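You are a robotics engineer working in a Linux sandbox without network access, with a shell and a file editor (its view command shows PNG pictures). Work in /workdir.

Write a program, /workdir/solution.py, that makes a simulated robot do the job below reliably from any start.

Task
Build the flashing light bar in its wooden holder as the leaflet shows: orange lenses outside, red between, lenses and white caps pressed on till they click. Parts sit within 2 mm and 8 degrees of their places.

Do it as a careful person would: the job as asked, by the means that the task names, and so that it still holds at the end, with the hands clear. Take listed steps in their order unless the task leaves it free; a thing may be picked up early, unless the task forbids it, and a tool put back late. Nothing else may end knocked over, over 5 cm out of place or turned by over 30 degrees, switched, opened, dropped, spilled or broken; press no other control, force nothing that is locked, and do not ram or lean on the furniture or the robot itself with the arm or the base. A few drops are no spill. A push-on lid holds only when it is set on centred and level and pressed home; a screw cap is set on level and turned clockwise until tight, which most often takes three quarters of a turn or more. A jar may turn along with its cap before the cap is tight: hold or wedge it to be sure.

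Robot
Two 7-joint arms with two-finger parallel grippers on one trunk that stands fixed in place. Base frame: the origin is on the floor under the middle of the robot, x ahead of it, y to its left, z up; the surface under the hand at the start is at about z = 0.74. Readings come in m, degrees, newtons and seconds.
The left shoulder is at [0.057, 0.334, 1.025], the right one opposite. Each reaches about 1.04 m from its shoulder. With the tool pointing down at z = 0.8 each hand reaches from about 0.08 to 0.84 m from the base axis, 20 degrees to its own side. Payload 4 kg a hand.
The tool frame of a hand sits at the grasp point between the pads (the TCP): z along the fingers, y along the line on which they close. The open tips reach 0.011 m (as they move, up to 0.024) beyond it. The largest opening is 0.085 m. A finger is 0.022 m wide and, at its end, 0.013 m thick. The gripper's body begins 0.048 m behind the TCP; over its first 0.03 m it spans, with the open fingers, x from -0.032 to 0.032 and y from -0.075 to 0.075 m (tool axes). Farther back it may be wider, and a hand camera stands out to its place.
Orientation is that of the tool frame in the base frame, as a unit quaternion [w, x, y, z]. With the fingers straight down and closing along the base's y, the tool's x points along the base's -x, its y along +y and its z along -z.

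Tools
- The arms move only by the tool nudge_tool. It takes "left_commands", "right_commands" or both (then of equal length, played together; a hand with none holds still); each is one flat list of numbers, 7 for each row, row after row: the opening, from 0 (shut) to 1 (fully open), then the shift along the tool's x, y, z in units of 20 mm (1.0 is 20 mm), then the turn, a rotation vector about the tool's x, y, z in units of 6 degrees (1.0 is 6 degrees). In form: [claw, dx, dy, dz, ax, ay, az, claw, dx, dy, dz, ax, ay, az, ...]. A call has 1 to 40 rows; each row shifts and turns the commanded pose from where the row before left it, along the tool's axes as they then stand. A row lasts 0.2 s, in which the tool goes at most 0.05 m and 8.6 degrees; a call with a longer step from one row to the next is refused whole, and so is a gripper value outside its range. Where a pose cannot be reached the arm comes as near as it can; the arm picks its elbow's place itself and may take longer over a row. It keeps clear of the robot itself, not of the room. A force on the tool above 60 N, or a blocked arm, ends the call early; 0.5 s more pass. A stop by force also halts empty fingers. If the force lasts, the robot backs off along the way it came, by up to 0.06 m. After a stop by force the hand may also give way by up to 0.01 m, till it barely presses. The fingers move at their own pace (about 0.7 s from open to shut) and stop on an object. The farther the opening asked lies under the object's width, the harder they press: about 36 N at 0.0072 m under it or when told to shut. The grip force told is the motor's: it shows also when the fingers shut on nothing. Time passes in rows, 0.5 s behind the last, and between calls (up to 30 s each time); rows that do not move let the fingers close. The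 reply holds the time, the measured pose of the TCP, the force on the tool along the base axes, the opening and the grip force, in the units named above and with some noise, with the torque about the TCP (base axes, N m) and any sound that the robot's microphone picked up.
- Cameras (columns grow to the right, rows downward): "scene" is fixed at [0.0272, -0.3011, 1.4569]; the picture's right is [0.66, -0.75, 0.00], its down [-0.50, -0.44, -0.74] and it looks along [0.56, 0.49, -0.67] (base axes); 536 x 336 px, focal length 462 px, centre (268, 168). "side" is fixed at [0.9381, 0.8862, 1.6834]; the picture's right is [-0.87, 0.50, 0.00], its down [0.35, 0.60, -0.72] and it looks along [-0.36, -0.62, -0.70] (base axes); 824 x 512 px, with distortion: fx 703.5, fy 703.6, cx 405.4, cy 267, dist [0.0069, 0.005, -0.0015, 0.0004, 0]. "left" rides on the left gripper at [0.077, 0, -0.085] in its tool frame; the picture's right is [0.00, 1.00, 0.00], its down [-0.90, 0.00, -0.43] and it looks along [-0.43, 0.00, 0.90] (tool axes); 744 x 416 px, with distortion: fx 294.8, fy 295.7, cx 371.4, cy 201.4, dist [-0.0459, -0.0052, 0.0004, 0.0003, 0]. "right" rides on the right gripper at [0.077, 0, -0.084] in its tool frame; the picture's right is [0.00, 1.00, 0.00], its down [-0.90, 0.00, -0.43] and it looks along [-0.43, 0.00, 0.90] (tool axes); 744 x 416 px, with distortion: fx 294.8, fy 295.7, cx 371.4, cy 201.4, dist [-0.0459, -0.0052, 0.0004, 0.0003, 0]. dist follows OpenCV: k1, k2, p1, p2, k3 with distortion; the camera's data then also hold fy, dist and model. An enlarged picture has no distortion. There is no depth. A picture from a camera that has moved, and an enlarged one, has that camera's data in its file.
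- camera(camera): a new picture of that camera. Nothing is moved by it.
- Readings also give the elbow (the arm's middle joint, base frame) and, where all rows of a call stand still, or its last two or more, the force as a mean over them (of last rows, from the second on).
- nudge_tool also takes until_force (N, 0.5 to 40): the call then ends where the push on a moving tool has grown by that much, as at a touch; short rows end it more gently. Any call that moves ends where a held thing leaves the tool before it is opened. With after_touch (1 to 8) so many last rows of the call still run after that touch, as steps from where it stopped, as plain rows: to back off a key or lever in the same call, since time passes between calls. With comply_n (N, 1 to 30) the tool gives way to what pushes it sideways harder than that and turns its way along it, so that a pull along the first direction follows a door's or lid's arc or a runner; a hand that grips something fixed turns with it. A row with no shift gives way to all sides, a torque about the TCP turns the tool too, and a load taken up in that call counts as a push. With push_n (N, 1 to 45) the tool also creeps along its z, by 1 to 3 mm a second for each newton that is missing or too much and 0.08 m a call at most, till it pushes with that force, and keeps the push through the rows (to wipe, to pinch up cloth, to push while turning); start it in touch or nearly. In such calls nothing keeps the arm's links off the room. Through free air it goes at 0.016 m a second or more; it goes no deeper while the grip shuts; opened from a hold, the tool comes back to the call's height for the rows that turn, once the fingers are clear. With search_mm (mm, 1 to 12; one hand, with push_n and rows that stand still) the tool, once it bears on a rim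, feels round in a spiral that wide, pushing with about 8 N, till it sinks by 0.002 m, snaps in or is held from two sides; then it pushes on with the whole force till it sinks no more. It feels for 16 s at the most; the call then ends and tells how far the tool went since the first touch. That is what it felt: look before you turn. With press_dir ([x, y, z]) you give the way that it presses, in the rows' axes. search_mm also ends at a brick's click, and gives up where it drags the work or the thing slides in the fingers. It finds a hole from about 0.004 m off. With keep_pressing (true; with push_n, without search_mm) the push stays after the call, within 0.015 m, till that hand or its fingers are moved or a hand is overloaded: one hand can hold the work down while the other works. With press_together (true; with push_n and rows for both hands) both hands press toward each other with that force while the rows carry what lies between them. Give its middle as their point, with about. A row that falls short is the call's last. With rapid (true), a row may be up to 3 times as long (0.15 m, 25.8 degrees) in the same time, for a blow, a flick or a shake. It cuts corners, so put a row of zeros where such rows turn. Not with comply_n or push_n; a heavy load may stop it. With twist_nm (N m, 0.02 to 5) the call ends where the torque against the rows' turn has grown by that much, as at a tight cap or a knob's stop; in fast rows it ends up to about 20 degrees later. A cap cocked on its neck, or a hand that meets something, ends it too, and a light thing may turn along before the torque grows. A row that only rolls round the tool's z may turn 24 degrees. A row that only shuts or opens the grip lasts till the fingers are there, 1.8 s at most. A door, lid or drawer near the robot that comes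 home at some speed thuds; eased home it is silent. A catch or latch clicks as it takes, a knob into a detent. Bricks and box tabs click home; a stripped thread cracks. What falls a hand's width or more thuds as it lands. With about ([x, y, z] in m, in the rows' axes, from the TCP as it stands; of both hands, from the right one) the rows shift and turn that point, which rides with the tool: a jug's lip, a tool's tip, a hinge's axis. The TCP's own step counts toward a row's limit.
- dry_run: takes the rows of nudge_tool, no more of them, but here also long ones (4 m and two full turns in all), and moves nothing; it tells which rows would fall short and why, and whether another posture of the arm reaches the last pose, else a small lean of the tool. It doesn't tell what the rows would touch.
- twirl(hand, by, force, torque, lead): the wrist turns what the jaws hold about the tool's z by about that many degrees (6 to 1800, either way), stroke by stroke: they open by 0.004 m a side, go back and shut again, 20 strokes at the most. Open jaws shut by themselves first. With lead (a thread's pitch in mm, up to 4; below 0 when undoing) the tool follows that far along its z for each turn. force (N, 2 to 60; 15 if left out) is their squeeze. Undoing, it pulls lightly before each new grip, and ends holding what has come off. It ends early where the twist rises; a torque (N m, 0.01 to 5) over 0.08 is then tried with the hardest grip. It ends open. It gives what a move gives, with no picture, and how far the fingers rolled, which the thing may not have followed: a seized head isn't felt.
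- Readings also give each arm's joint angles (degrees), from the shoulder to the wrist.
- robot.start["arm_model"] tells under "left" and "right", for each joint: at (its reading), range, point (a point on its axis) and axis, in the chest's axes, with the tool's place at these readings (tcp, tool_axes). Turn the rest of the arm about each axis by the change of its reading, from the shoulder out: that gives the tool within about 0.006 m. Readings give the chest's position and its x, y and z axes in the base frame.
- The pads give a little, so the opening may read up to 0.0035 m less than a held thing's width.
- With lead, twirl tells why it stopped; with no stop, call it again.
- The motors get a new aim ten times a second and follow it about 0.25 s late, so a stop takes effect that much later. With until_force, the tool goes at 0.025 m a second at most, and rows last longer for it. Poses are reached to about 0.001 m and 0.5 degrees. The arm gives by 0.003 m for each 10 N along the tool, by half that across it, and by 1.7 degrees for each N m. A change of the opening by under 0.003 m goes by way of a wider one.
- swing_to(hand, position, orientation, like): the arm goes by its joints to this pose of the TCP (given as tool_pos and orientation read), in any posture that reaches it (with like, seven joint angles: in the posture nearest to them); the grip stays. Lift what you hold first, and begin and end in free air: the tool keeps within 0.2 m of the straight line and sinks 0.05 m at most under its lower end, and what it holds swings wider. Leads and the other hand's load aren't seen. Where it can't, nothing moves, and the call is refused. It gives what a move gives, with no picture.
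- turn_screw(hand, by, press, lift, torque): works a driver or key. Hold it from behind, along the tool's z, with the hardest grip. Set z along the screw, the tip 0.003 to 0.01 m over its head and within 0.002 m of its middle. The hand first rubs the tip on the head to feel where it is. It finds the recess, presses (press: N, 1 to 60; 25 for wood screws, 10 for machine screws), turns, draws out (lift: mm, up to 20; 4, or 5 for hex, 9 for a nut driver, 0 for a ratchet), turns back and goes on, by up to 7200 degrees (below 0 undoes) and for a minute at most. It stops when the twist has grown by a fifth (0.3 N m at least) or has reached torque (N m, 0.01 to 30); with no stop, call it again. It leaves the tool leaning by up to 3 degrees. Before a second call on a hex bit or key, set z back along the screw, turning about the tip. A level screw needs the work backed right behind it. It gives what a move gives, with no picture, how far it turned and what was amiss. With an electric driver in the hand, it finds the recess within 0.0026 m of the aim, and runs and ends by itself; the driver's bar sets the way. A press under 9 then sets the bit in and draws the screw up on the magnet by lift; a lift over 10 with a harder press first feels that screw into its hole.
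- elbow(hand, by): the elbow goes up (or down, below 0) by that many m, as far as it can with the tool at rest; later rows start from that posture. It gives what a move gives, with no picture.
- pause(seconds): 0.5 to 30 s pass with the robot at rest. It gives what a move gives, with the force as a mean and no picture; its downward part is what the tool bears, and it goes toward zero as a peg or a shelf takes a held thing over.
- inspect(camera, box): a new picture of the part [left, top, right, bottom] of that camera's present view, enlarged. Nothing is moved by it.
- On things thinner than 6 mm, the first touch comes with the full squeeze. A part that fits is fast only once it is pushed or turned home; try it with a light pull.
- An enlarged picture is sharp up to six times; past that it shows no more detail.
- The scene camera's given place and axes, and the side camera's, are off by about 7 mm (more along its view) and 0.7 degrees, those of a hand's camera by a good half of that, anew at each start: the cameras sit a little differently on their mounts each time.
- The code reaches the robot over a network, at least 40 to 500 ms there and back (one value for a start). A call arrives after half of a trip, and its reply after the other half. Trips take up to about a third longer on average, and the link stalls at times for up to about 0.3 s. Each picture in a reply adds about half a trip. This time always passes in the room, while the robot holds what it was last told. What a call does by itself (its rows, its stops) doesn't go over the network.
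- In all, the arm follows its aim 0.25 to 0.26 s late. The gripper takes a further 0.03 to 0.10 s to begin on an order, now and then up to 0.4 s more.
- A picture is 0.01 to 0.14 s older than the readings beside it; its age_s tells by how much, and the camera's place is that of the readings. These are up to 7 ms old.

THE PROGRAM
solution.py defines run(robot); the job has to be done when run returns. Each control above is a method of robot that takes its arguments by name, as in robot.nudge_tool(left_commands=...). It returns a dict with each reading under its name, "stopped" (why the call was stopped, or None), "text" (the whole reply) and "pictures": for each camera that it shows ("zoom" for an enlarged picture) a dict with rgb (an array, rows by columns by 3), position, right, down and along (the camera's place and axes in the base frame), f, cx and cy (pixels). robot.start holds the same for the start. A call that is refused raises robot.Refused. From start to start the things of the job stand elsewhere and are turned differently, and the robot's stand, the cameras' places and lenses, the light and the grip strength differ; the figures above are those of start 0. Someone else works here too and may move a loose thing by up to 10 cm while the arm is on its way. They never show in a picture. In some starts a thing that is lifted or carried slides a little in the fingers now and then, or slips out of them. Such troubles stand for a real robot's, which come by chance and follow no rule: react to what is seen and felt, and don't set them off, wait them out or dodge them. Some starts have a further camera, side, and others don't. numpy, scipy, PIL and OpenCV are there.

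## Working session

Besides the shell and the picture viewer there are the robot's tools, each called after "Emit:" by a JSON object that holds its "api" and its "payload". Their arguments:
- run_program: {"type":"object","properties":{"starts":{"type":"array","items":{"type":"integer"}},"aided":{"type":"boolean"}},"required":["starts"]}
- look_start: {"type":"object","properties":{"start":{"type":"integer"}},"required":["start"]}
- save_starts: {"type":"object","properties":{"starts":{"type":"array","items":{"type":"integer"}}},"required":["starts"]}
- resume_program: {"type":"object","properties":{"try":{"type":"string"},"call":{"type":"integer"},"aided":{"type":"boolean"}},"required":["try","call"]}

Start 0 reads:
clock: 0.0
left_tool_pos: [0.5527, 0.3524, 1.0067]
left_orientation: [0.001, 0.0, 1.0, 0.0]
left_ft_force: [0.6, -0.1, 0.2]
left_wrist_torque: [0.05, 0.01, 0.04]
left_grip_width: 0.0854
left_grip_force: 0.1
left_joint angles: [-36.9, 42.6, -68.0, 77.2, 39.0, 85.1, 151.7]
left_elbow: [0.2762, 0.5051, 1.3385]
right_tool_pos: [0.5343, -0.0991, 1.0097]
right_orientation: [0.0, 0.0, 1.0, 0.0]
right_ft_force: [-0.7, -0.3, 0.3]
right_wrist_torque: [-0.05, 0.01, 0.02]
right_grip_width: 0.085
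right_grip_force: 0.0
right_joint angles: [7.6, 35.7, -34.6, 69.5, 19.6, 80.5, 139.8]
right_elbow: [0.2999, -0.3042, 1.3707]
chest position: [-0.0, -0.0, 1.0249]
chest axes: [[1.0, 0.0, 0.0], [0.0, 1.0, 0.0], [0.0, 0.0, 1.0]]
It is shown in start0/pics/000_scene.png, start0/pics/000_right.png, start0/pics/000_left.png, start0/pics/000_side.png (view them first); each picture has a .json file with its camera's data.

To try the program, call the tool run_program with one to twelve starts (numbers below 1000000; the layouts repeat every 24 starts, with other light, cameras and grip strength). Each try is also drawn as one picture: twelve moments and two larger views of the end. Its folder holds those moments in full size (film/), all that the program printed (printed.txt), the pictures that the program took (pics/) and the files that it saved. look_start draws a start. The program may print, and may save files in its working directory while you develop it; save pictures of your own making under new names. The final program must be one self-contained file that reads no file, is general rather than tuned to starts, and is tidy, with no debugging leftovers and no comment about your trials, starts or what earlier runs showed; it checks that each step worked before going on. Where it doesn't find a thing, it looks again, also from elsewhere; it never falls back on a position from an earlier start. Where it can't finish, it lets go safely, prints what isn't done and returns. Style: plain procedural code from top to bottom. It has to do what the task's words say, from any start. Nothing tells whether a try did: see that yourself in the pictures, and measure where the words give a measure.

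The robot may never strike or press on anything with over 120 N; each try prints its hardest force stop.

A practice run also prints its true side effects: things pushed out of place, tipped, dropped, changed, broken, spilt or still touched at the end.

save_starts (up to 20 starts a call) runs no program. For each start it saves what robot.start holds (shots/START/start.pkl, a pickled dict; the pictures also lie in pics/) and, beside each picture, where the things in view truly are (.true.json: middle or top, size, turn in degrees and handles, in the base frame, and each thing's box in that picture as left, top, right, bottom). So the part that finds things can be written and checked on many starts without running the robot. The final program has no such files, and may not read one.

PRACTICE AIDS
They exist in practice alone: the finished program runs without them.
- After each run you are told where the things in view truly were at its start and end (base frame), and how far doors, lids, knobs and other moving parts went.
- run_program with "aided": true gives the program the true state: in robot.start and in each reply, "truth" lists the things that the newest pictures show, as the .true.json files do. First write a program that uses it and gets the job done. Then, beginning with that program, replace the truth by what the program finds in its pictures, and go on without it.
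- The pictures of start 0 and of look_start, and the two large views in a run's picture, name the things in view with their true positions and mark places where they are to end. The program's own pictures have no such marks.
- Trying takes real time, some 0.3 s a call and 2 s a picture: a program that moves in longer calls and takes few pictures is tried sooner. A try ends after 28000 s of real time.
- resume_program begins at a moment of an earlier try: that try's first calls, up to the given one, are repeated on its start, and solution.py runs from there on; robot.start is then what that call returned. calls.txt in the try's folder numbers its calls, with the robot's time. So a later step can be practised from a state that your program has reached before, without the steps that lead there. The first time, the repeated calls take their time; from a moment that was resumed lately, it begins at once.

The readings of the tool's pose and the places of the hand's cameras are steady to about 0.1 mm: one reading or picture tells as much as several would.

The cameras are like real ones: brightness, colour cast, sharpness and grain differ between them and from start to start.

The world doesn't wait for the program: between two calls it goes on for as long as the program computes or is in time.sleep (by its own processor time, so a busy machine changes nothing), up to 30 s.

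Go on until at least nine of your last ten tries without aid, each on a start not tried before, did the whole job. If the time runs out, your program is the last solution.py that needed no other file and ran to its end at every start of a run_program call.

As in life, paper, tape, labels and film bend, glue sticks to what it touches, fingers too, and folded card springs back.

```bash
cd /workdir; ls -laR . | head -60; for f in start0/pics/*.json; do echo $f; cat $f; echo; done; nproc; free -g; python3 -c "import cv2, scipy, numpy; print(cv2.__version__, scipy.__version__, numpy.__version__)"
```

```text
.:
total 16
drwxr-xr-x  4 agent agent 4096 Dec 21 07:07 .
drwxr-xr-x 22 root  root  4096 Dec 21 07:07 ..
drwxr-xr-x  2 agent agent 4096 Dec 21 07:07 pics
drwxr-xr-x  3 agent agent 4096 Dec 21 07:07 start0

./pics:
total 8
drwxr-xr-x 2 agent agent 4096 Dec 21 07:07 .
drwxr-xr-x 4 agent agent 4096 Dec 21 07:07 ..

./start0:
total 12
drwxr-xr-x 3 agent agent 4096 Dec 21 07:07 .
drwxr-xr-x 4 agent agent 4096 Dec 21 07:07 ..
drwxr-xr-x 2 agent agent 4096 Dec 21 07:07 pics

./start0/pics:
total 1800
drwxr-xr-x 2 agent agent   4096 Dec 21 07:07 .
drwxr-xr-x 3 agent agent   4096 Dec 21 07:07 ..
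-rw-r--r-- 1 agent agent    275 Jan  1  1970 000_left.json
-rw-r--r-- 1 agent agent 426146 Jan  1  1970 000_left.png
-rw-r--r-- 1 agent agent    274 Jan  1  1970 000_right.json
-rw-r--r-- 1 agent agent 411806 Jan  1  1970 000_right.png
-rw-r--r-- 1 agent agent    199 Jan  1  1970 000_scene.json
-rw-r--r-- 1 agent agent 338033 Jan  1  1970 000_scene.png
-rw-r--r-- 1 agent agent    275 Jan  1  1970 000_side.json
-rw-r--r-- 1 agent agent 630928 Jan  1  1970 000_side.png
start0/pics/000_left.json
{"position": [0.4749, 0.3531, 1.0916], "right": [0.0005, 1.0, -0.0021], "down": [0.9015, 0.0006, 0.4329], "along": [0.4329, -0.0022, -0.9015], "f": 294.8, "cx": 371.4, "cy": 201.4, "fy": 295.7, "dist": [-0.0459, -0.0052, 0.0004, 0.0003, 0], "model": "radial", "age_s": 0.029}
start0/pics/000_right.json
{"position": [0.4586, -0.099, 1.0939], "right": [0.001, 1.0, -0.0018], "down": [0.9016, -0.0002, 0.4325], "along": [0.4325, -0.002, -0.9016], "f": 294.8, "cx": 371.4, "cy": 201.4, "fy": 295.7, "dist": [-0.0459, -0.0052, 0.0004, 0.0003, 0], "model": "radial", "age_s": 0.025}
start0/pics/000_scene.json
{"position": [0.0272, -0.3011, 1.4569], "right": [0.6589, -0.7522, 0.0], "down": [-0.5049, -0.4423, -0.7412], "along": [0.5575, 0.4884, -0.6713], "f": 461.6, "cx": 268.0, "cy": 168.0, "age_s": 0.029}
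start0/pics/000_side.json
{"position": [0.9381, 0.8862, 1.6834], "right": [-0.8682, 0.4962, 0.0], "down": [0.3451, 0.6038, -0.7186], "along": [-0.3565, -0.6239, -0.6954], "f": 703.5, "cx": 405.4, "cy": 267.0, "fy": 703.6, "dist": [0.0069, 0.005, -0.0015, 0.0004, 0], "model": "radial", "age_s": 0.036}
2
               total        used        free      shared  buff/cache   available
Mem:               3           0           3           0           0           3
Swap:              0           0           0
4.12.0 1.16.1 2.3.5
```

View /workdir/start0/pics/000_scene.png

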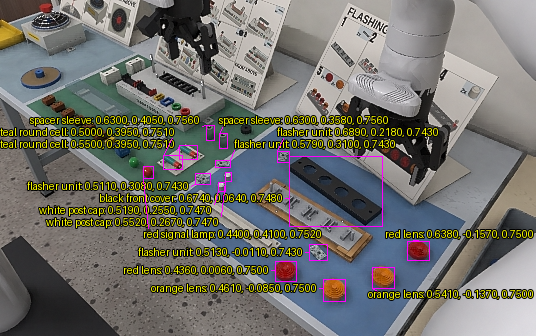

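View /workdir/start0/pics/000_right.png

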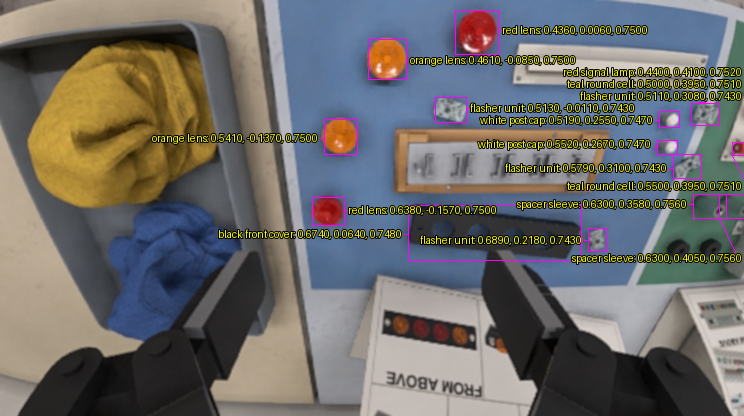

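View /workdir/start0/pics/000_left.png

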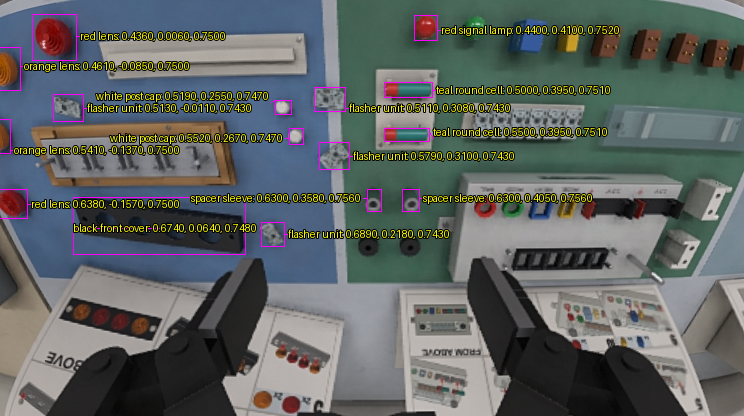

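View /workdir/start0/pics/000_side.png

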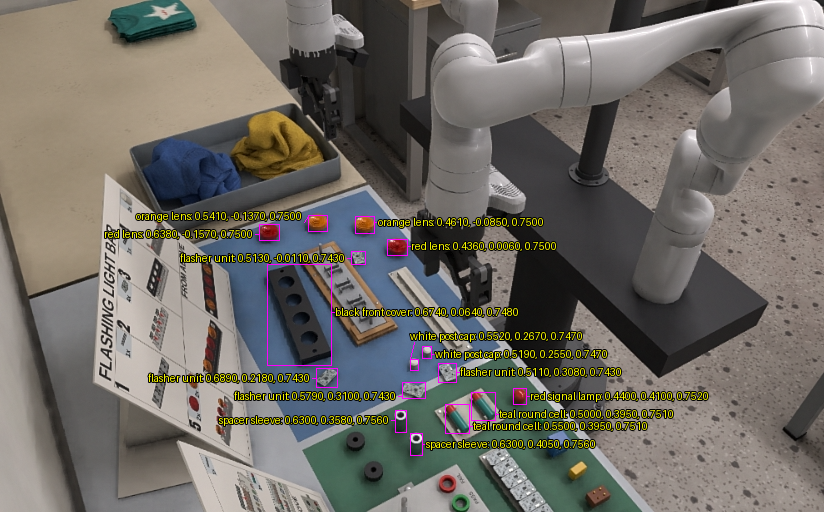

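Emit:
{"api": "save_starts", "payload": {"starts": [0,1,2,3,4,5,6,7,8,9,10,11]}}

```text
shots/0: start.pkl, pics/000_scene.true.json, pics/000_right.true.json, pics/000_left.true.json, pics/000_side.true.json
shots/1: start.pkl, pics/000_scene.true.json, pics/000_right.true.json, pics/000_left.true.json, pics/000_side.true.json
shots/2: start.pkl, pics/000_scene.true.json, pics/000_right.true.json, pics/000_left.true.json, pics/000_side.true.json
shots/3: start.pkl, pics/000_scene.true.json, pics/000_right.true.json, pics/000_left.true.json, pics/000_side.true.json
shots/4: start.pkl, pics/000_scene.true.json, pics/000_right.true.json, pics/000_left.true.json, pics/000_side.true.json
shots/5: start.pkl, pics/000_scene.true.json, pics/000_right.true.json, pics/000_left.true.json, pics/000_side.true.json
shots/6: start.pkl, pics/000_scene.true.json, pics/000_right.true.json, pics/000_left.true.json, pics/000_side.true.json
shots/7: start.pkl, pics/000_scene.true.json, pics/000_right.true.json, pics/000_left.true.json, pics/000_side.true.json
shots/8: start.pkl, pics/000_scene.true.json, pics/000_right.true.json, pics/000_left.true.json, pics/000_side.true.json
shots/9: start.pkl, pics/000_scene.true.json, pics/000_right.true.json, pics/000_left.true.json, pics/000_side.true.json
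shots/10: start.pkl, pics/000_scene.true.json, pics/000_right.true.json, pics/000_left.true.json, pics/000_side.true.json
shots/11: start.pkl, pics/000_scene.true.json, pics/000_right.true.json, pics/000_left.true.json, pics/000_side.true.json
```

```bash
cd /workdir; cat > solution.py <<'EOF'
import numpy as np, cv2
def run(robot):
    s = robot.start
    for k,v in s.items():
        if k not in ('pictures',): print(k, v)
    for n,p in s['pictures'].items():
        print(n, {k:(v if k!='rgb' else v.shape) for k,v in p.items()})
    # move right arm away
    r = robot.nudge_tool(right_commands=[1,0,-2,0,0,0,0]*6)
    print(r['text']); print(r.keys()); print(r['pictures'].keys())
    r = robot.inspect(camera='scene', box=[290,0,500,210])
    print(r['text'])
    print({k:(v if k!='rgb' else v.shape) for k,v in r['pictures']['zoom'].items()})
    r = robot.inspect(camera='scene', box=[320,0,420,90])
    r = robot.inspect(camera='scene', box=[400,30,500,130])
    r = robot.inspect(camera='scene', box=[320,70,420,160])
    r = robot.inspect(camera='scene', box=[380,110,480,200])
    r = robot.inspect(camera='scene', box=[200,140,400,280])
    r = robot.inspect(camera='left', box=[20,100,260,260])
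    r = robot.inspect(camera='left', box=[80,20,340,120])
    r = robot.inspect(camera='left', box=[260,70,370,180])
EOF
```

```text
(no output)
```

Emit:
{"api": "run_program", "payload": {"starts": [0], "aided": true}}

```text
start 0: the program ran to its end; ended at 4 s after 10 calls; force stops 0; side effects: none; picture: runs/002_start0/film.png
truly, at the start (base frame, m): flasher unit middle [0.513, -0.011, 0.743], turned 75.0 degrees; flasher unit middle [0.511, 0.308, 0.743], turned 83.0 degrees; flasher unit middle [0.579, 0.31, 0.743], turned -54.0 degrees; flasher unit middle [0.689, 0.218, 0.743], turned -155.0 degrees; black front cover middle [0.674, 0.064, 0.748], turned 83.0 degrees; white post cap middle [0.519, 0.255, 0.747], turned -63.0 degrees; white post cap middle [0.552, 0.267, 0.747], turned -91.0 degrees; orange lens middle [0.461, -0.085, 0.75], turned -69.0 degrees; red lens middle [0.436, 0.006, 0.75], turned -78.0 degrees; red lens middle [0.638, -0.157, 0.75], turned -104.0 degrees; orange lens middle [0.541, -0.137, 0.75], turned -85.0 degrees; teal round cell middle [0.55, 0.395, 0.751], turned -90.0 degrees; spacer sleeve middle [0.63, 0.358, 0.756], turned -90.0 degrees; teal round cell middle [0.5, 0.395, 0.751], turned -90.0 degrees; spacer sleeve middle [0.63, 0.405, 0.756], turned -90.0 degrees; red signal lamp middle [0.44, 0.41, 0.752], turned -89.0 degrees
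truly, at the end (base frame, m): flasher unit middle [0.513, -0.011, 0.743], turned 75.0 degrees; flasher unit middle [0.511, 0.308, 0.743], turned 83.0 degrees; flasher unit middle [0.579, 0.31, 0.743], turned -54.0 degrees; flasher unit middle [0.689, 0.218, 0.743], turned -155.0 degrees; black front cover middle [0.674, 0.064, 0.748], turned 83.0 degrees; white post cap middle [0.519, 0.255, 0.747], turned -63.0 degrees; white post cap middle [0.552, 0.267, 0.747], turned -91.0 degrees; orange lens middle [0.461, -0.085, 0.75], turned -69.0 degrees; red lens middle [0.436, 0.006, 0.75], turned -78.0 degrees; red lens middle [0.638, -0.157, 0.75], turned -104.0 degrees; orange lens middle [0.541, -0.137, 0.75], turned -85.0 degrees; yellow t-shirt middle [0.529, -0.375, 0.778]; teal round cell middle [0.55, 0.395, 0.751], turned -90.0 degrees; spacer sleeve middle [0.63, 0.358, 0.756], turned -90.0 degrees; teal round cell middle [0.5, 0.395, 0.751], turned -90.0 degrees; spacer sleeve middle [0.63, 0.405, 0.756], turned -90.0 degrees
5e-01]), 'along': array([ 0.4325, -0.002 , -0.9016]), 'f': 294.8, 'cx': 371.4, 'cy': 201.4, 'fy': 295.7, 'dist': array([-0.0459, -0.0052,  0.0004,  0.0003,  0.    ]), 'model': 'radial', 'age_s': 0.025, 'rgb': (416, 744, 3)}
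left {'position': array([0.4749, 0.3531, 1.0916]), 'right': array([ 5.0e-04,  1.0e+00, -2.1e-03]), 'down': array([9.015e-01, 6.000e-04, 4.329e-01]), 'along': array([ 0.4329, -0.0022, -0.9015]), 'f': 294.8, 'cx': 371.4, 'cy': 201.4, 'fy': 295.7, 'dist': array([-0.0459, -0.0052,  0.0004,  0.0003,  0.    ]), 'model': 'radial', 'age_s': 0.029, 'rgb': (416, 744, 3)}
side {'position': array([0.9381, 0.8862, 1.6834]), 'right': array([-0.8682,  0.4962,  0.    ]), 'down': array([ 0.3451,  0.6038, -0.7186]), 'along': array([-0.3565, -0.6239, -0.6954]), 'f': 703.5, 'cx': 405.4, 'cy': 267.0, 'fy': 703.6, 'dist': array([ 0.0069,  0.005 , -0.0015,  0.0004,  0.    ]), 'model': 'radial', 'age_s': 0.036, 'rgb': (512, 824, 3)}
clock: 1.9
left_tool_pos: [0.5527, 0.3525, 1.0066]
left_orientation: [0.0, 0.0, 1.0, 0.0]
left_ft_force: [0.3, 0.6, -0.4]
left_wrist_torque: [-0.01, 0.01, 0.01]
left_grip_width: 0.0854
left_grip_force: 0.2
left_joint angles: [-36.9, 42.6, -68.0, 77.2, 39.0, 85.1, 151.7]
left_elbow: [0.2762, 0.5051, 1.3385]
right_tool_pos: [0.5326, -0.3401, 1.01]
right_orientation: [0.001, 0.0, 1.0, 0.002]
right_ft_force: [0.9, -0.2, -0.2]
right_wrist_torque: [-0.05, -0.04, -0.01]
right_grip_width: 0.085
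right_grip_force: 0.1
right_joint angles: [-24.0, 28.3, -35.9, 81.7, 16.5, 75.2, 167.2]
right_elbow: [0.2348, -0.4137, 1.398]
right joints allow a turn about the tool's z of: [360.0, -50.0]
chest position: [-0.0, -0.0, 1.0249]
chest axes: [[1.0, -0.0001, 0.0], [0.0001, 1.0, 0.0], [0.0, 0.0, 1.0]]
dict_keys(['stopped', 'text', 'clock', 'left_tool_pos', 'left_orientation', 'left_ft_force', 'left_wrist_torque', 'left_grip_width', 'left_grip_force', 'left_joint angles', 'left_elbow', 'right_tool_pos', 'right_orientation', 'right_ft_force', 'right_wrist_torque', 'right_grip_width', 'right_grip_force', 'right_joint angles', 'right_elbow', "right joints allow a turn about the tool's z of", 'chest position', 'chest axes', 'truth', 'pictures'])
dict_keys([])
1.60 times; it has an f, cx and cy of its own
{'position': array([ 0.0272, -0.3011,  1.4569]), 'right': array([ 0.6589, -0.7522,  0.    ]), 'down': array([-0.5049, -0.4423, -0.7412]), 'along': array([ 0.5575,  0.4884, -0.6713]), 'f': 738.5, 'cx': 107.2, 'cy': 268.8, 'age_s': 0.025, 'rgb': (336, 536, 3)}
```

```bash
cd /workdir; ls -R runs | head -60; cat runs/002_start0/printed.txt | cut -c1-3000 | head -40; cat shots/0/pics/000_scene.true.json
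```

```text
runs:
002_start0

runs/002_start0:
calls.txt
film
film.png
pics
printed.txt
solution.py

runs/002_start0/film:
00_0s.png
01_0s.png
02_0s.png
03_0s.png
04_0s.png
05_0s.png
06_4s.png
07_4s.png
08_4s.png
09_4s.png
10_4s.png
11_4s.png

runs/002_start0/pics:
000_left.json
000_left.png
000_right.json
000_right.png
000_scene.json
000_scene.png
000_side.json
000_side.png
002_zoom.json
002_zoom.png
003_zoom.json
003_zoom.png
004_zoom.json
004_zoom.png
005_zoom.json
005_zoom.png
006_zoom.json
006_zoom.png
007_zoom.json
007_zoom.png
008_zoom.json
008_zoom.png
009_zoom.json
009_zoom.png
010_zoom.json
010_zoom.png
stopped None
text clock: 0.0
left_tool_pos: [0.5527, 0.3524, 1.0067]
left_orientation: [0.001, 0.0, 1.0, 0.0]
left_ft_force: [0.6, -0.1, 0.2]
left_wrist_torque: [0.05, 0.01, 0.04]
left_grip_width: 0.0854
left_grip_force: 0.1
left_joint angles: [-36.9, 42.6, -68.0, 77.2, 39.0, 85.1, 151.7]
left_elbow: [0.2762, 0.5051, 1.3385]
right_tool_pos: [0.5343, -0.0991, 1.0097]
right_orientation: [0.0, 0.0, 1.0, 0.0]
right_ft_force: [-0.7, -0.3, 0.3]
right_wrist_torque: [-0.05, 0.01, 0.02]
right_grip_width: 0.085
right_grip_force: 0.0
right_joint angles: [7.6, 35.7, -34.6, 69.5, 19.6, 80.5, 139.8]
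right_elbow: [0.2999, -0.3042, 1.3707]
chest position: [-0.0, -0.0, 1.0249]
chest axes: [[1.0, 0.0, 0.0], [0.0, 1.0, 0.0], [0.0, 0.0, 1.0]]
clock 0.0
left_tool_pos [0.5527, 0.3524, 1.0067]
left_orientation [0.001, 0.0, 1.0, 0.0]
left_ft_force [0.6, -0.1, 0.2]
left_wrist_torque [0.05, 0.01, 0.04]
left_grip_width 0.0854
left_grip_force 0.1
left_joint angles [-36.9, 42.6, -68.0, 77.2, 39.0, 85.1, 151.7]
left_elbow [0.2762, 0.5051, 1.3385]
right_tool_pos [0.5343, -0.0991, 1.0097]
right_orientation [0.0, 0.0, 1.0, 0.0]
right_ft_force [-0.7, -0.3, 0.3]
right_wrist_torque [-0.05, 0.01, 0.02]
right_grip_width 0.085
right_grip_force 0.0
right_joint angles [7.6, 35.7, -34.6, 69.5, 19.6, 80.5, 139.8]
right_elbow [0.2999, -0.3042, 1.3707]
chest position [-0.0, -0.0, 1.0249]
chest axes [[1.0, 0.0, 0.0], [0.0, 1.0, 0.0], [0.0, 0.0, 1.0]]
truth [{'name': 'flasher unit', 'centre': [0.513, -0.011, 0.743], 'size': [0.034, 0.021, 0.006], 'yaw': 75.0, 'tilt': 0, 'foot_top_z': [0.74, 0.746]}, {'name': 'flasher unit', 'centre': [0.511, 0.308, 0.743], 'size': [0.034, 0.021, 0.006], 'yaw': 83.0, 'tilt': 0, 'foot_top_z': [0.74, 0.746]}, {'name': 'flasher unit', 'centre': [0.579, 0.31, 0.743], 'size': [0.034, 0.021, 0.006], 'yaw': -54.0, 'tilt': 0, 'foot_top_z': [0.74, 0.746]}, {'name': 'flasher unit', 'centre': [0.689, 0.218, 0.743], 'size': [0.034, 0.021, 0.006], 'yaw': -155.0, 'tilt': 0, 'foot_top_z': [0.74, 0.746]}, {'name': 'black front cover', 'centre': [0.674, 0.064, 0.748], 'size': [0.226, 0.052, 0.016], 'yaw': 83.0, 'tilt': 0, 'foot_top_z': [0.74, 0.756]}, {'name': 'white post cap', 'centre': [0.519, 0.255, 0.747], 'size': [0.015, 0.015, 0.014], 'yaw': -63.0, 'tilt': 0, 'foot_top_z': [0.74, 0.754]}, {'name': 'white post cap', 'centre': [0.552, 0.267, 0.747], 'size': [0.015, 0.015, 0.014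], 'yaw': -91.0, 'tilt': 0, 'foot_top_z': [0.74, 0.754]}, {'name': 'orange lens', 'centre': [0.461, -0.085, 0.75], 'size': [0.039, 0.039, 0.02], 'yaw': -69.0, 'tilt': 0, 'foot_top_z': [0.74, 0.76]}, {'name': 'red lens', 'centre': [0.436, 0.006, 0.75], 'size': [0.039, 0.039, 0.02], 'yaw': -78.0, 'tilt': 0, 'foot_top_z': [0.74, 0.76]}, {'name': 'red lens', 'centre': [0.638, -0.157, 0.75], 'size': [0.039, 0.039, 0.02], 'yaw': -104.0, 'tilt': 0, 'foot_top_z': [0.74, 0.76]}, {'name': 'orange lens', 'centre': [0.541, -0.137, 0.75], 'size': [0.039, 0.039, 0.02], 'yaw': -85.0, 'tilt': 0, 'foot_top_z': [0.74, 0.76]}, {'name': 'teal round cell', 'centre': [0.55, 0.395, 0.751], 'size': [0.05, 0.014, 0.014], 'yaw': -90.0, 'tilt': 3, 'foot_top_z': [0.744, 0.759]}, {'name': 'spacer sleeve', 'centre': [0.63, 0.358, 0.756], 'size': [0.018, 0.017, 0.033], 'yaw': -90.0, 'tilt': 0, 'foot_top_z': [0.74, 0.773]}, {'name': 'teal round cell', 'centre': [0.5, 0.395, 0.751], 'size': [0.05, 0.014, 0.014], 'yaw': -90.0, 'tilt': 3, 'foot_top_z': [0.744, 0.759]}, {'name': 'spacer sleeve', 'centre': [0.63, 0.405, 0.756], 'size': [0.018, 0.017, 0.033], 'yaw': -90.0, 'tilt': 0, 'foot_top_z': [0.74, 0.773]}, {'name': 'red signal lamp', 'centre': [0.44, 0.41, 0.752], 'size': [0.021, 0.021, 0.024], 'yaw': -89.0, 'tilt': 0, 'foot_top_z': [0.74, 0.764]}]
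{"time_s": 0.0, "things": [{"name": "flasher unit", "centre": [0.513, -0.011, 0.743], "size": [0.034, 0.021, 0.006], "yaw": 75.0, "tilt": 0, "foot_top_z": [0.74, 0.746], "box": [309, 244, 327, 260]}, {"name": "flasher unit", "centre": [0.511, 0.308, 0.743], "size": [0.034, 0.021, 0.006], "yaw": 83.0, "tilt": 0, "foot_top_z": [0.74, 0.746], "box": [195, 173, 210, 184]}, {"name": "flasher unit", "centre": [0.579, 0.31, 0.743], "size": [0.034, 0.021, 0.006], "yaw": -54.0, "tilt": 0, "foot_top_z": [0.74, 0.746], "box": [215, 160, 230, 167]}, {"name": "flasher unit", "centre": [0.689, 0.218, 0.743], "size": [0.034, 0.021, 0.006], "yaw": -155.0, "tilt": 0, "foot_top_z": [0.74, 0.746], "box": [277, 151, 289, 162]}, {"name": "black front cover", "centre": [0.674, 0.064, 0.748], "size": [0.226, 0.052, 0.016], "yaw": 83.0, "tilt": 0, "foot_top_z": [0.74, 0.756], "box": [289, 156, 382, 226]}, {"name": "white post cap", "centre": [0.519, 0.255, 0.747], "size": [0.015, 0.015, 0.014], "yaw": -63.0, "tilt": 0, "foot_top_z": [0.74, 0.754], "box": [218, 182, 225, 191]}, {"name": "white post cap", "centre": [0.552, 0.267, 0.747], "size": [0.015, 0.015, 0.014], "yaw": -91.0, "tilt": 0, "foot_top_z": [0.74, 0.754], "box": [225, 172, 231, 181]}, {"name": "orange lens", "centre": [0.461, -0.085, 0.75], "size": [0.039, 0.039, 0.02], "yaw": -69.0, "tilt": 0, "foot_top_z": [0.74, 0.76], "box": [323, 279, 345, 301]}, {"name": "red lens", "centre": [0.436, 0.006, 0.75], "size": [0.039, 0.039, 0.02], "yaw": -78.0, "tilt": 0, "foot_top_z": [0.74, 0.76], "box": [275, 261, 296, 281]}, {"name": "red lens", "centre": [0.638, -0.157, 0.75], "size": [0.039, 0.039, 0.02], "yaw": -104.0, "tilt": 0, "foot_top_z": [0.74, 0.76], "box": [407, 241, 429, 260]}, {"name": "orange lens", "centre": [0.541, -0.137, 0.75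], "size": [0.039, 0.039, 0.02], "yaw": -85.0, "tilt": 0, "foot_top_z": [0.74, 0.76], "box": [372, 267, 394, 288]}, {"name": "teal round cell", "centre": [0.55, 0.395, 0.751], "size": [0.05, 0.014, 0.014], "yaw": -90.0, "tilt": 3, "foot_top_z": [0.744, 0.759], "box": [179, 145, 197, 159]}, {"name": "spacer sleeve", "centre": [0.63, 0.358, 0.756], "size": [0.018, 0.017, 0.033], "yaw": -90.0, "tilt": 0, "foot_top_z": [0.74, 0.773], "box": [219, 133, 227, 148]}, {"name": "teal round cell", "centre": [0.5, 0.395, 0.751], "size": [0.05, 0.014, 0.014], "yaw": -90.0, "tilt": 3, "foot_top_z": [0.744, 0.759], "box": [163, 155, 182, 169]}, {"name": "spacer sleeve", "centre": [0.63, 0.405, 0.756], "size": [0.018, 0.017, 0.033], "yaw": -90.0, "tilt": 0, "foot_top_z": [0.74, 0.773], "box": [206, 125, 214, 140]}, {"name": "red signal lamp", "centre": [0.44, 0.41, 0.752], "size": [0.021, 0.021, 0.024], "yaw": -89.0, "tilt": 0, "foot_top_z": [0.74, 0.764], "box": [143, 166, 153, 178]}]}
```

View /workdir/runs/002_start0/pics/002_zoom.png

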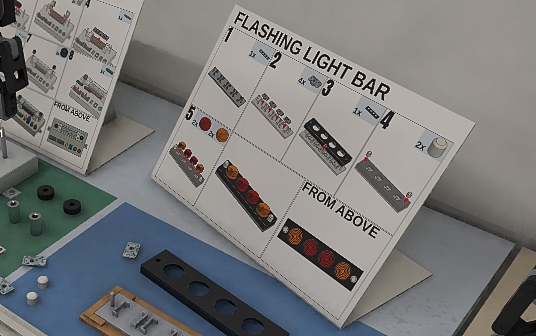

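```bash
cd /workdir; mkdir -p tmp; cat > mont.py <<'EOF'
import sys, cv2, numpy as np
def mont(files, out, cols=2, scale=1.0):
    ims=[cv2.imread(f) for f in files]
    ims=[cv2.resize(i,None,fx=scale,fy=scale,interpolation=cv2.INTER_AREA if scale<1 else cv2.INTER_CUBIC) for i in ims]
    h=max(i.shape[0] for i in ims); w=max(i.shape[1] for i in ims)
    rows=(len(ims)+cols-1)//cols
    M=np.zeros((rows*h,cols*w,3),np.uint8)
    for k,i in enumerate(ims):
        M[(k//cols)*h:(k//cols)*h+i.shape[0],(k%cols)*w:(k%cols)*w+i.shape[1]]=i
    cv2.imwrite(out,M)
if __name__=='__main__':
    mont(sys.argv[4:],sys.argv[1],int(sys.argv[2]),float(sys.argv[3]))
EOF
python3 mont.py tmp/a.png 2 1.3 runs/002_start0/pics/00[3-6]_zoom.png; python3 mont.py tmp/b.png 2 1 runs/002_start0/pics/00[7-9]_zoom.png runs/002_start0/pics/010_zoom.png
```

```text
(no output)
```

View /workdir/tmp/a.png

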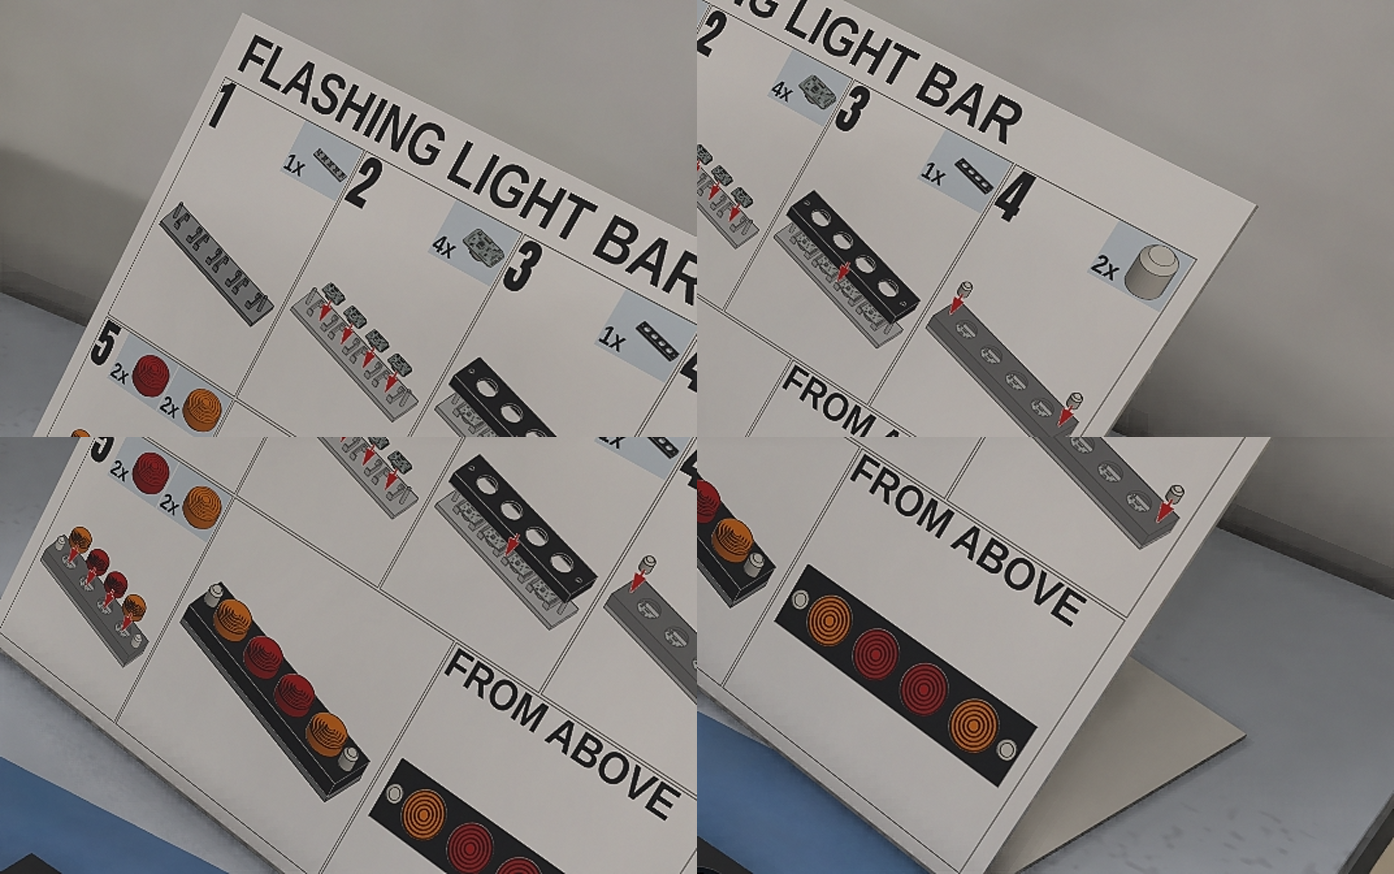

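View /workdir/tmp/b.png

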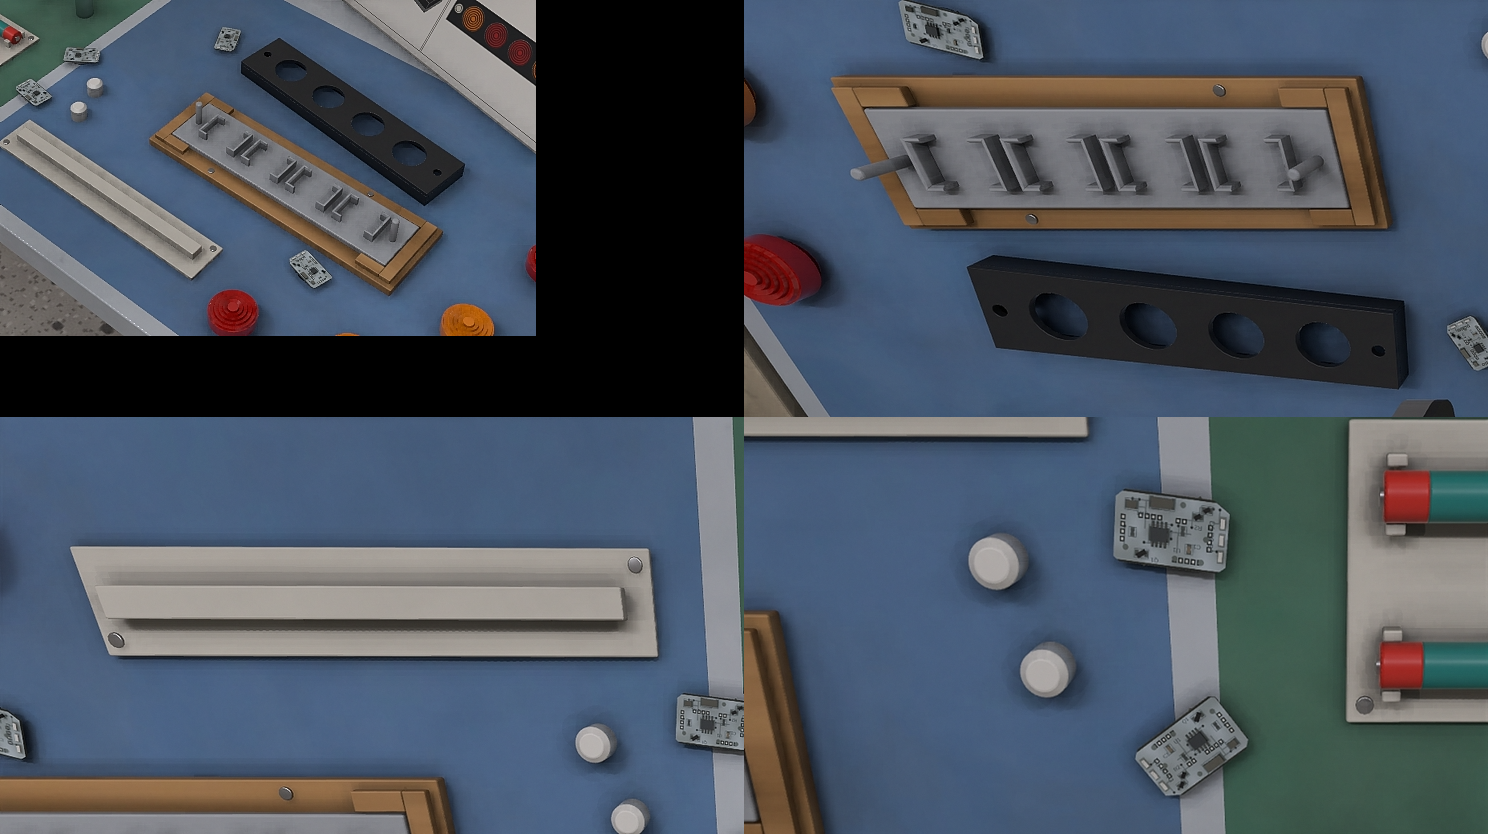

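```bash
cd /workdir; ls shots/1 shots/1/pics; python3 mont.py tmp/a.png 3 1 $(for i in 0 1 2 3 4 5 6 7 8 9 10 11; do echo shots/$i/pics/000_scene.png; done); cat > tr.py <<'EOF'
import json,glob,sys,pickle
for s in sys.argv[1:]:
    d={}
    for f in glob.glob(f'shots/{s}/pics/*.true.json'):
        for t in json.load(open(f))['things']:
            d[(t['name'],tuple(t['centre']))]=t
    st=pickle.load(open(f'shots/{s}/start.pkl','rb'))
    print('start',s,list(st['pictures']),st['left_tool_pos'],st['right_tool_pos'],st['chest position'], st['pictures']['scene']['position'])
    for k in sorted(d):
        t=d[k]
        if any(w in t['name'] for w in ['flasher','cover','cap','lens','base','holder']): print('   ',t['name'],t['centre'],t['size'],t['yaw'],t['tilt'])
        else: print('   other',t['name'],t['centre'])
EOF
python3 tr.py 1 2 3 4
```

```text
shots/1:
pics
start.pkl

shots/1/pics:
000_left.json
000_left.png
000_left.true.json
000_right.json
000_right.png
000_right.true.json
000_scene.json
000_scene.png
000_scene.true.json
000_side.json
000_side.png
000_side.true.json
start 1 ['scene', 'right', 'left', 'side'] [0.4274, 0.17, 1.0569] [0.4932, -0.2291, 1.0029] [0.0, 0.0, 1.0247] [0.3611 0.611  1.4444]
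    black front cover [0.826, -0.095, 0.748] [0.226, 0.052, 0.016] -82.0 0
    flasher unit [0.52, -0.007, 0.743] [0.034, 0.021, 0.006] 136.0 0
    flasher unit [0.523, 0.209, 0.743] [0.034, 0.021, 0.006] 5.0 0
    flasher unit [0.539, 0.255, 0.743] [0.034, 0.021, 0.006] 26.0 0
    flasher unit [0.851, 0.136, 0.743] [0.034, 0.021, 0.006] -32.0 0
   other green signal lamp [0.54, 0.36, 0.752]
   other grey back plate [0.675, -0.045, 0.763]
    orange lens [0.551, -0.266, 0.75] [0.039, 0.039, 0.02] -79.0 0
    orange lens [0.558, -0.186, 0.75] [0.039, 0.039, 0.02] -96.0 0
    red lens [0.573, -0.122, 0.75] [0.039, 0.039, 0.02] 62.0 0
    red lens [0.705, -0.209, 0.75] [0.039, 0.039, 0.02] -86.0 0
   other red signal lamp [0.54, 0.31, 0.752]
   other teal round cell [0.6, 0.295, 0.751]
    white post cap [0.738, 0.08, 0.747] [0.015, 0.015, 0.014] -61.0 0
    white post cap [0.757, 0.12, 0.747] [0.015, 0.015, 0.014] -129.0 0
   other yellow t-shirt [0.629, -0.475, 0.778]
start 2 ['scene', 'right', 'left', 'side'] [0.522, 0.3427, 0.9822] [0.3741, -0.0398, 1.0348] [0.0001, -0.0, 1.0247] [0.194  0.5704 1.4922]
    black front cover [0.749, 0.082, 0.748] [0.226, 0.052, 0.016] 82.0 0
    flasher unit [0.518, 0.27, 0.755] [0.034, 0.021, 0.006] 34.0 0
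    flasher unit [0.589, 0.365, 0.743] [0.034, 0.021, 0.006] -176.0 0
    flasher unit [0.681, 0.264, 0.743] [0.034, 0.021, 0.006] -14.0 0
    flasher unit [0.765, 0.257, 0.743] [0.034, 0.021, 0.006] 37.0 0
   other green signal lamp [0.49, 0.51, 0.752]
    orange lens [0.484, -0.111, 0.75] [0.039, 0.039, 0.02] -64.0 0
    orange lens [0.515, -0.041, 0.75] [0.039, 0.039, 0.02] -75.0 0
    red lens [0.505, 0.038, 0.75] [0.039, 0.039, 0.02] 67.0 0
    red lens [0.696, -0.079, 0.75] [0.039, 0.039, 0.02] 133.0 0
   other red signal lamp [0.49, 0.46, 0.752]
   other spacer sleeve [0.68, 0.408, 0.756]
   other teal round cell [0.55, 0.445, 0.751]
   other teal round cell [0.6, 0.445, 0.751]
    white post cap [0.588, 0.325, 0.747] [0.015, 0.015, 0.014] -56.0 0
    white post cap [0.63, 0.268, 0.747] [0.015, 0.015, 0.014] -79.0 0
start 3 ['scene', 'right', 'left', 'side'] [0.4767, 0.2611, 1.0006] [0.5225, -0.1498, 0.9862] [-0.0, -0.0, 1.0248] [-0.0495 -0.2985  1.4104]
    black front cover [0.712, 0.013, 0.748] [0.226, 0.052, 0.016] -93.0 0
    flasher unit [0.487, 0.352, 0.743] [0.034, 0.021, 0.006] -161.0 0
    flasher unit [0.548, 0.121, 0.743] [0.034, 0.021, 0.006] -180.0 0
    flasher unit [0.66, 0.309, 0.743] [0.034, 0.021, 0.006] 148.0 0
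    flasher unit [0.739, 0.169, 0.743] [0.034, 0.021, 0.006] 11.0 0
   other green signal lamp [0.49, 0.46, 0.752]
    orange lens [0.519, -0.065, 0.75] [0.039, 0.039, 0.02] -106.0 0
    orange lens [0.596, -0.149, 0.75] [0.039, 0.039, 0.02] -89.0 0
    red lens [0.512, 0.005, 0.75] [0.039, 0.039, 0.02] -78.0 0
    red lens [0.696, -0.162, 0.75] [0.039, 0.039, 0.02] -66.0 0
   other red signal lamp [0.49, 0.41, 0.752]
   other teal round cell [0.55, 0.395, 0.751]
   other teal round cell [0.6, 0.395, 0.751]
    white post cap [0.596, 0.277, 0.747] [0.015, 0.015, 0.014] -102.0 0
    white post cap [0.687, 0.182, 0.747] [0.015, 0.015, 0.014] -79.0 0
   other yellow t-shirt [0.579, -0.375, 0.778]
start 4 ['scene', 'right', 'left', 'side'] [0.5017, 0.379, 1.0636] [0.4384, -0.1387, 1.0476] [0.0, 0.0, 1.0249] [0.2014 1.0305 1.5344]
    black front cover [0.74, 0.023, 0.748] [0.226, 0.052, 0.016] -85.0 0
   other blue relay [0.497, 0.562, 0.758]
    flasher unit [0.539, 0.142, 0.746] [0.034, 0.021, 0.006] 64.0 17
    flasher unit [0.585, 0.251, 0.743] [0.034, 0.021, 0.006] 156.0 0
    flasher unit [0.661, 0.27, 0.743] [0.034, 0.021, 0.006] -129.0 0
    flasher unit [0.74, 0.177, 0.743] [0.034, 0.021, 0.006] 24.0 0
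   other green signal lamp [0.49, 0.51, 0.752]
    orange lens [0.49, -0.11, 0.75] [0.039, 0.039, 0.02] -95.0 0
    orange lens [0.528, -0.032, 0.75] [0.039, 0.039, 0.02] -114.0 0
    red lens [0.529, 0.057, 0.75] [0.039, 0.039, 0.02] -78.0 0
    red lens [0.61, -0.097, 0.75] [0.039, 0.039, 0.02] -91.0 0
   other red signal lamp [0.49, 0.46, 0.752]
   other teal round cell [0.55, 0.445, 0.751]
   other teal round cell [0.6, 0.445, 0.751]
    white post cap [0.581, 0.301, 0.747] [0.015, 0.015, 0.014] -81.0 0
    white post cap [0.759, 0.315, 0.747] [0.015, 0.015, 0.014] 55.0 0
```

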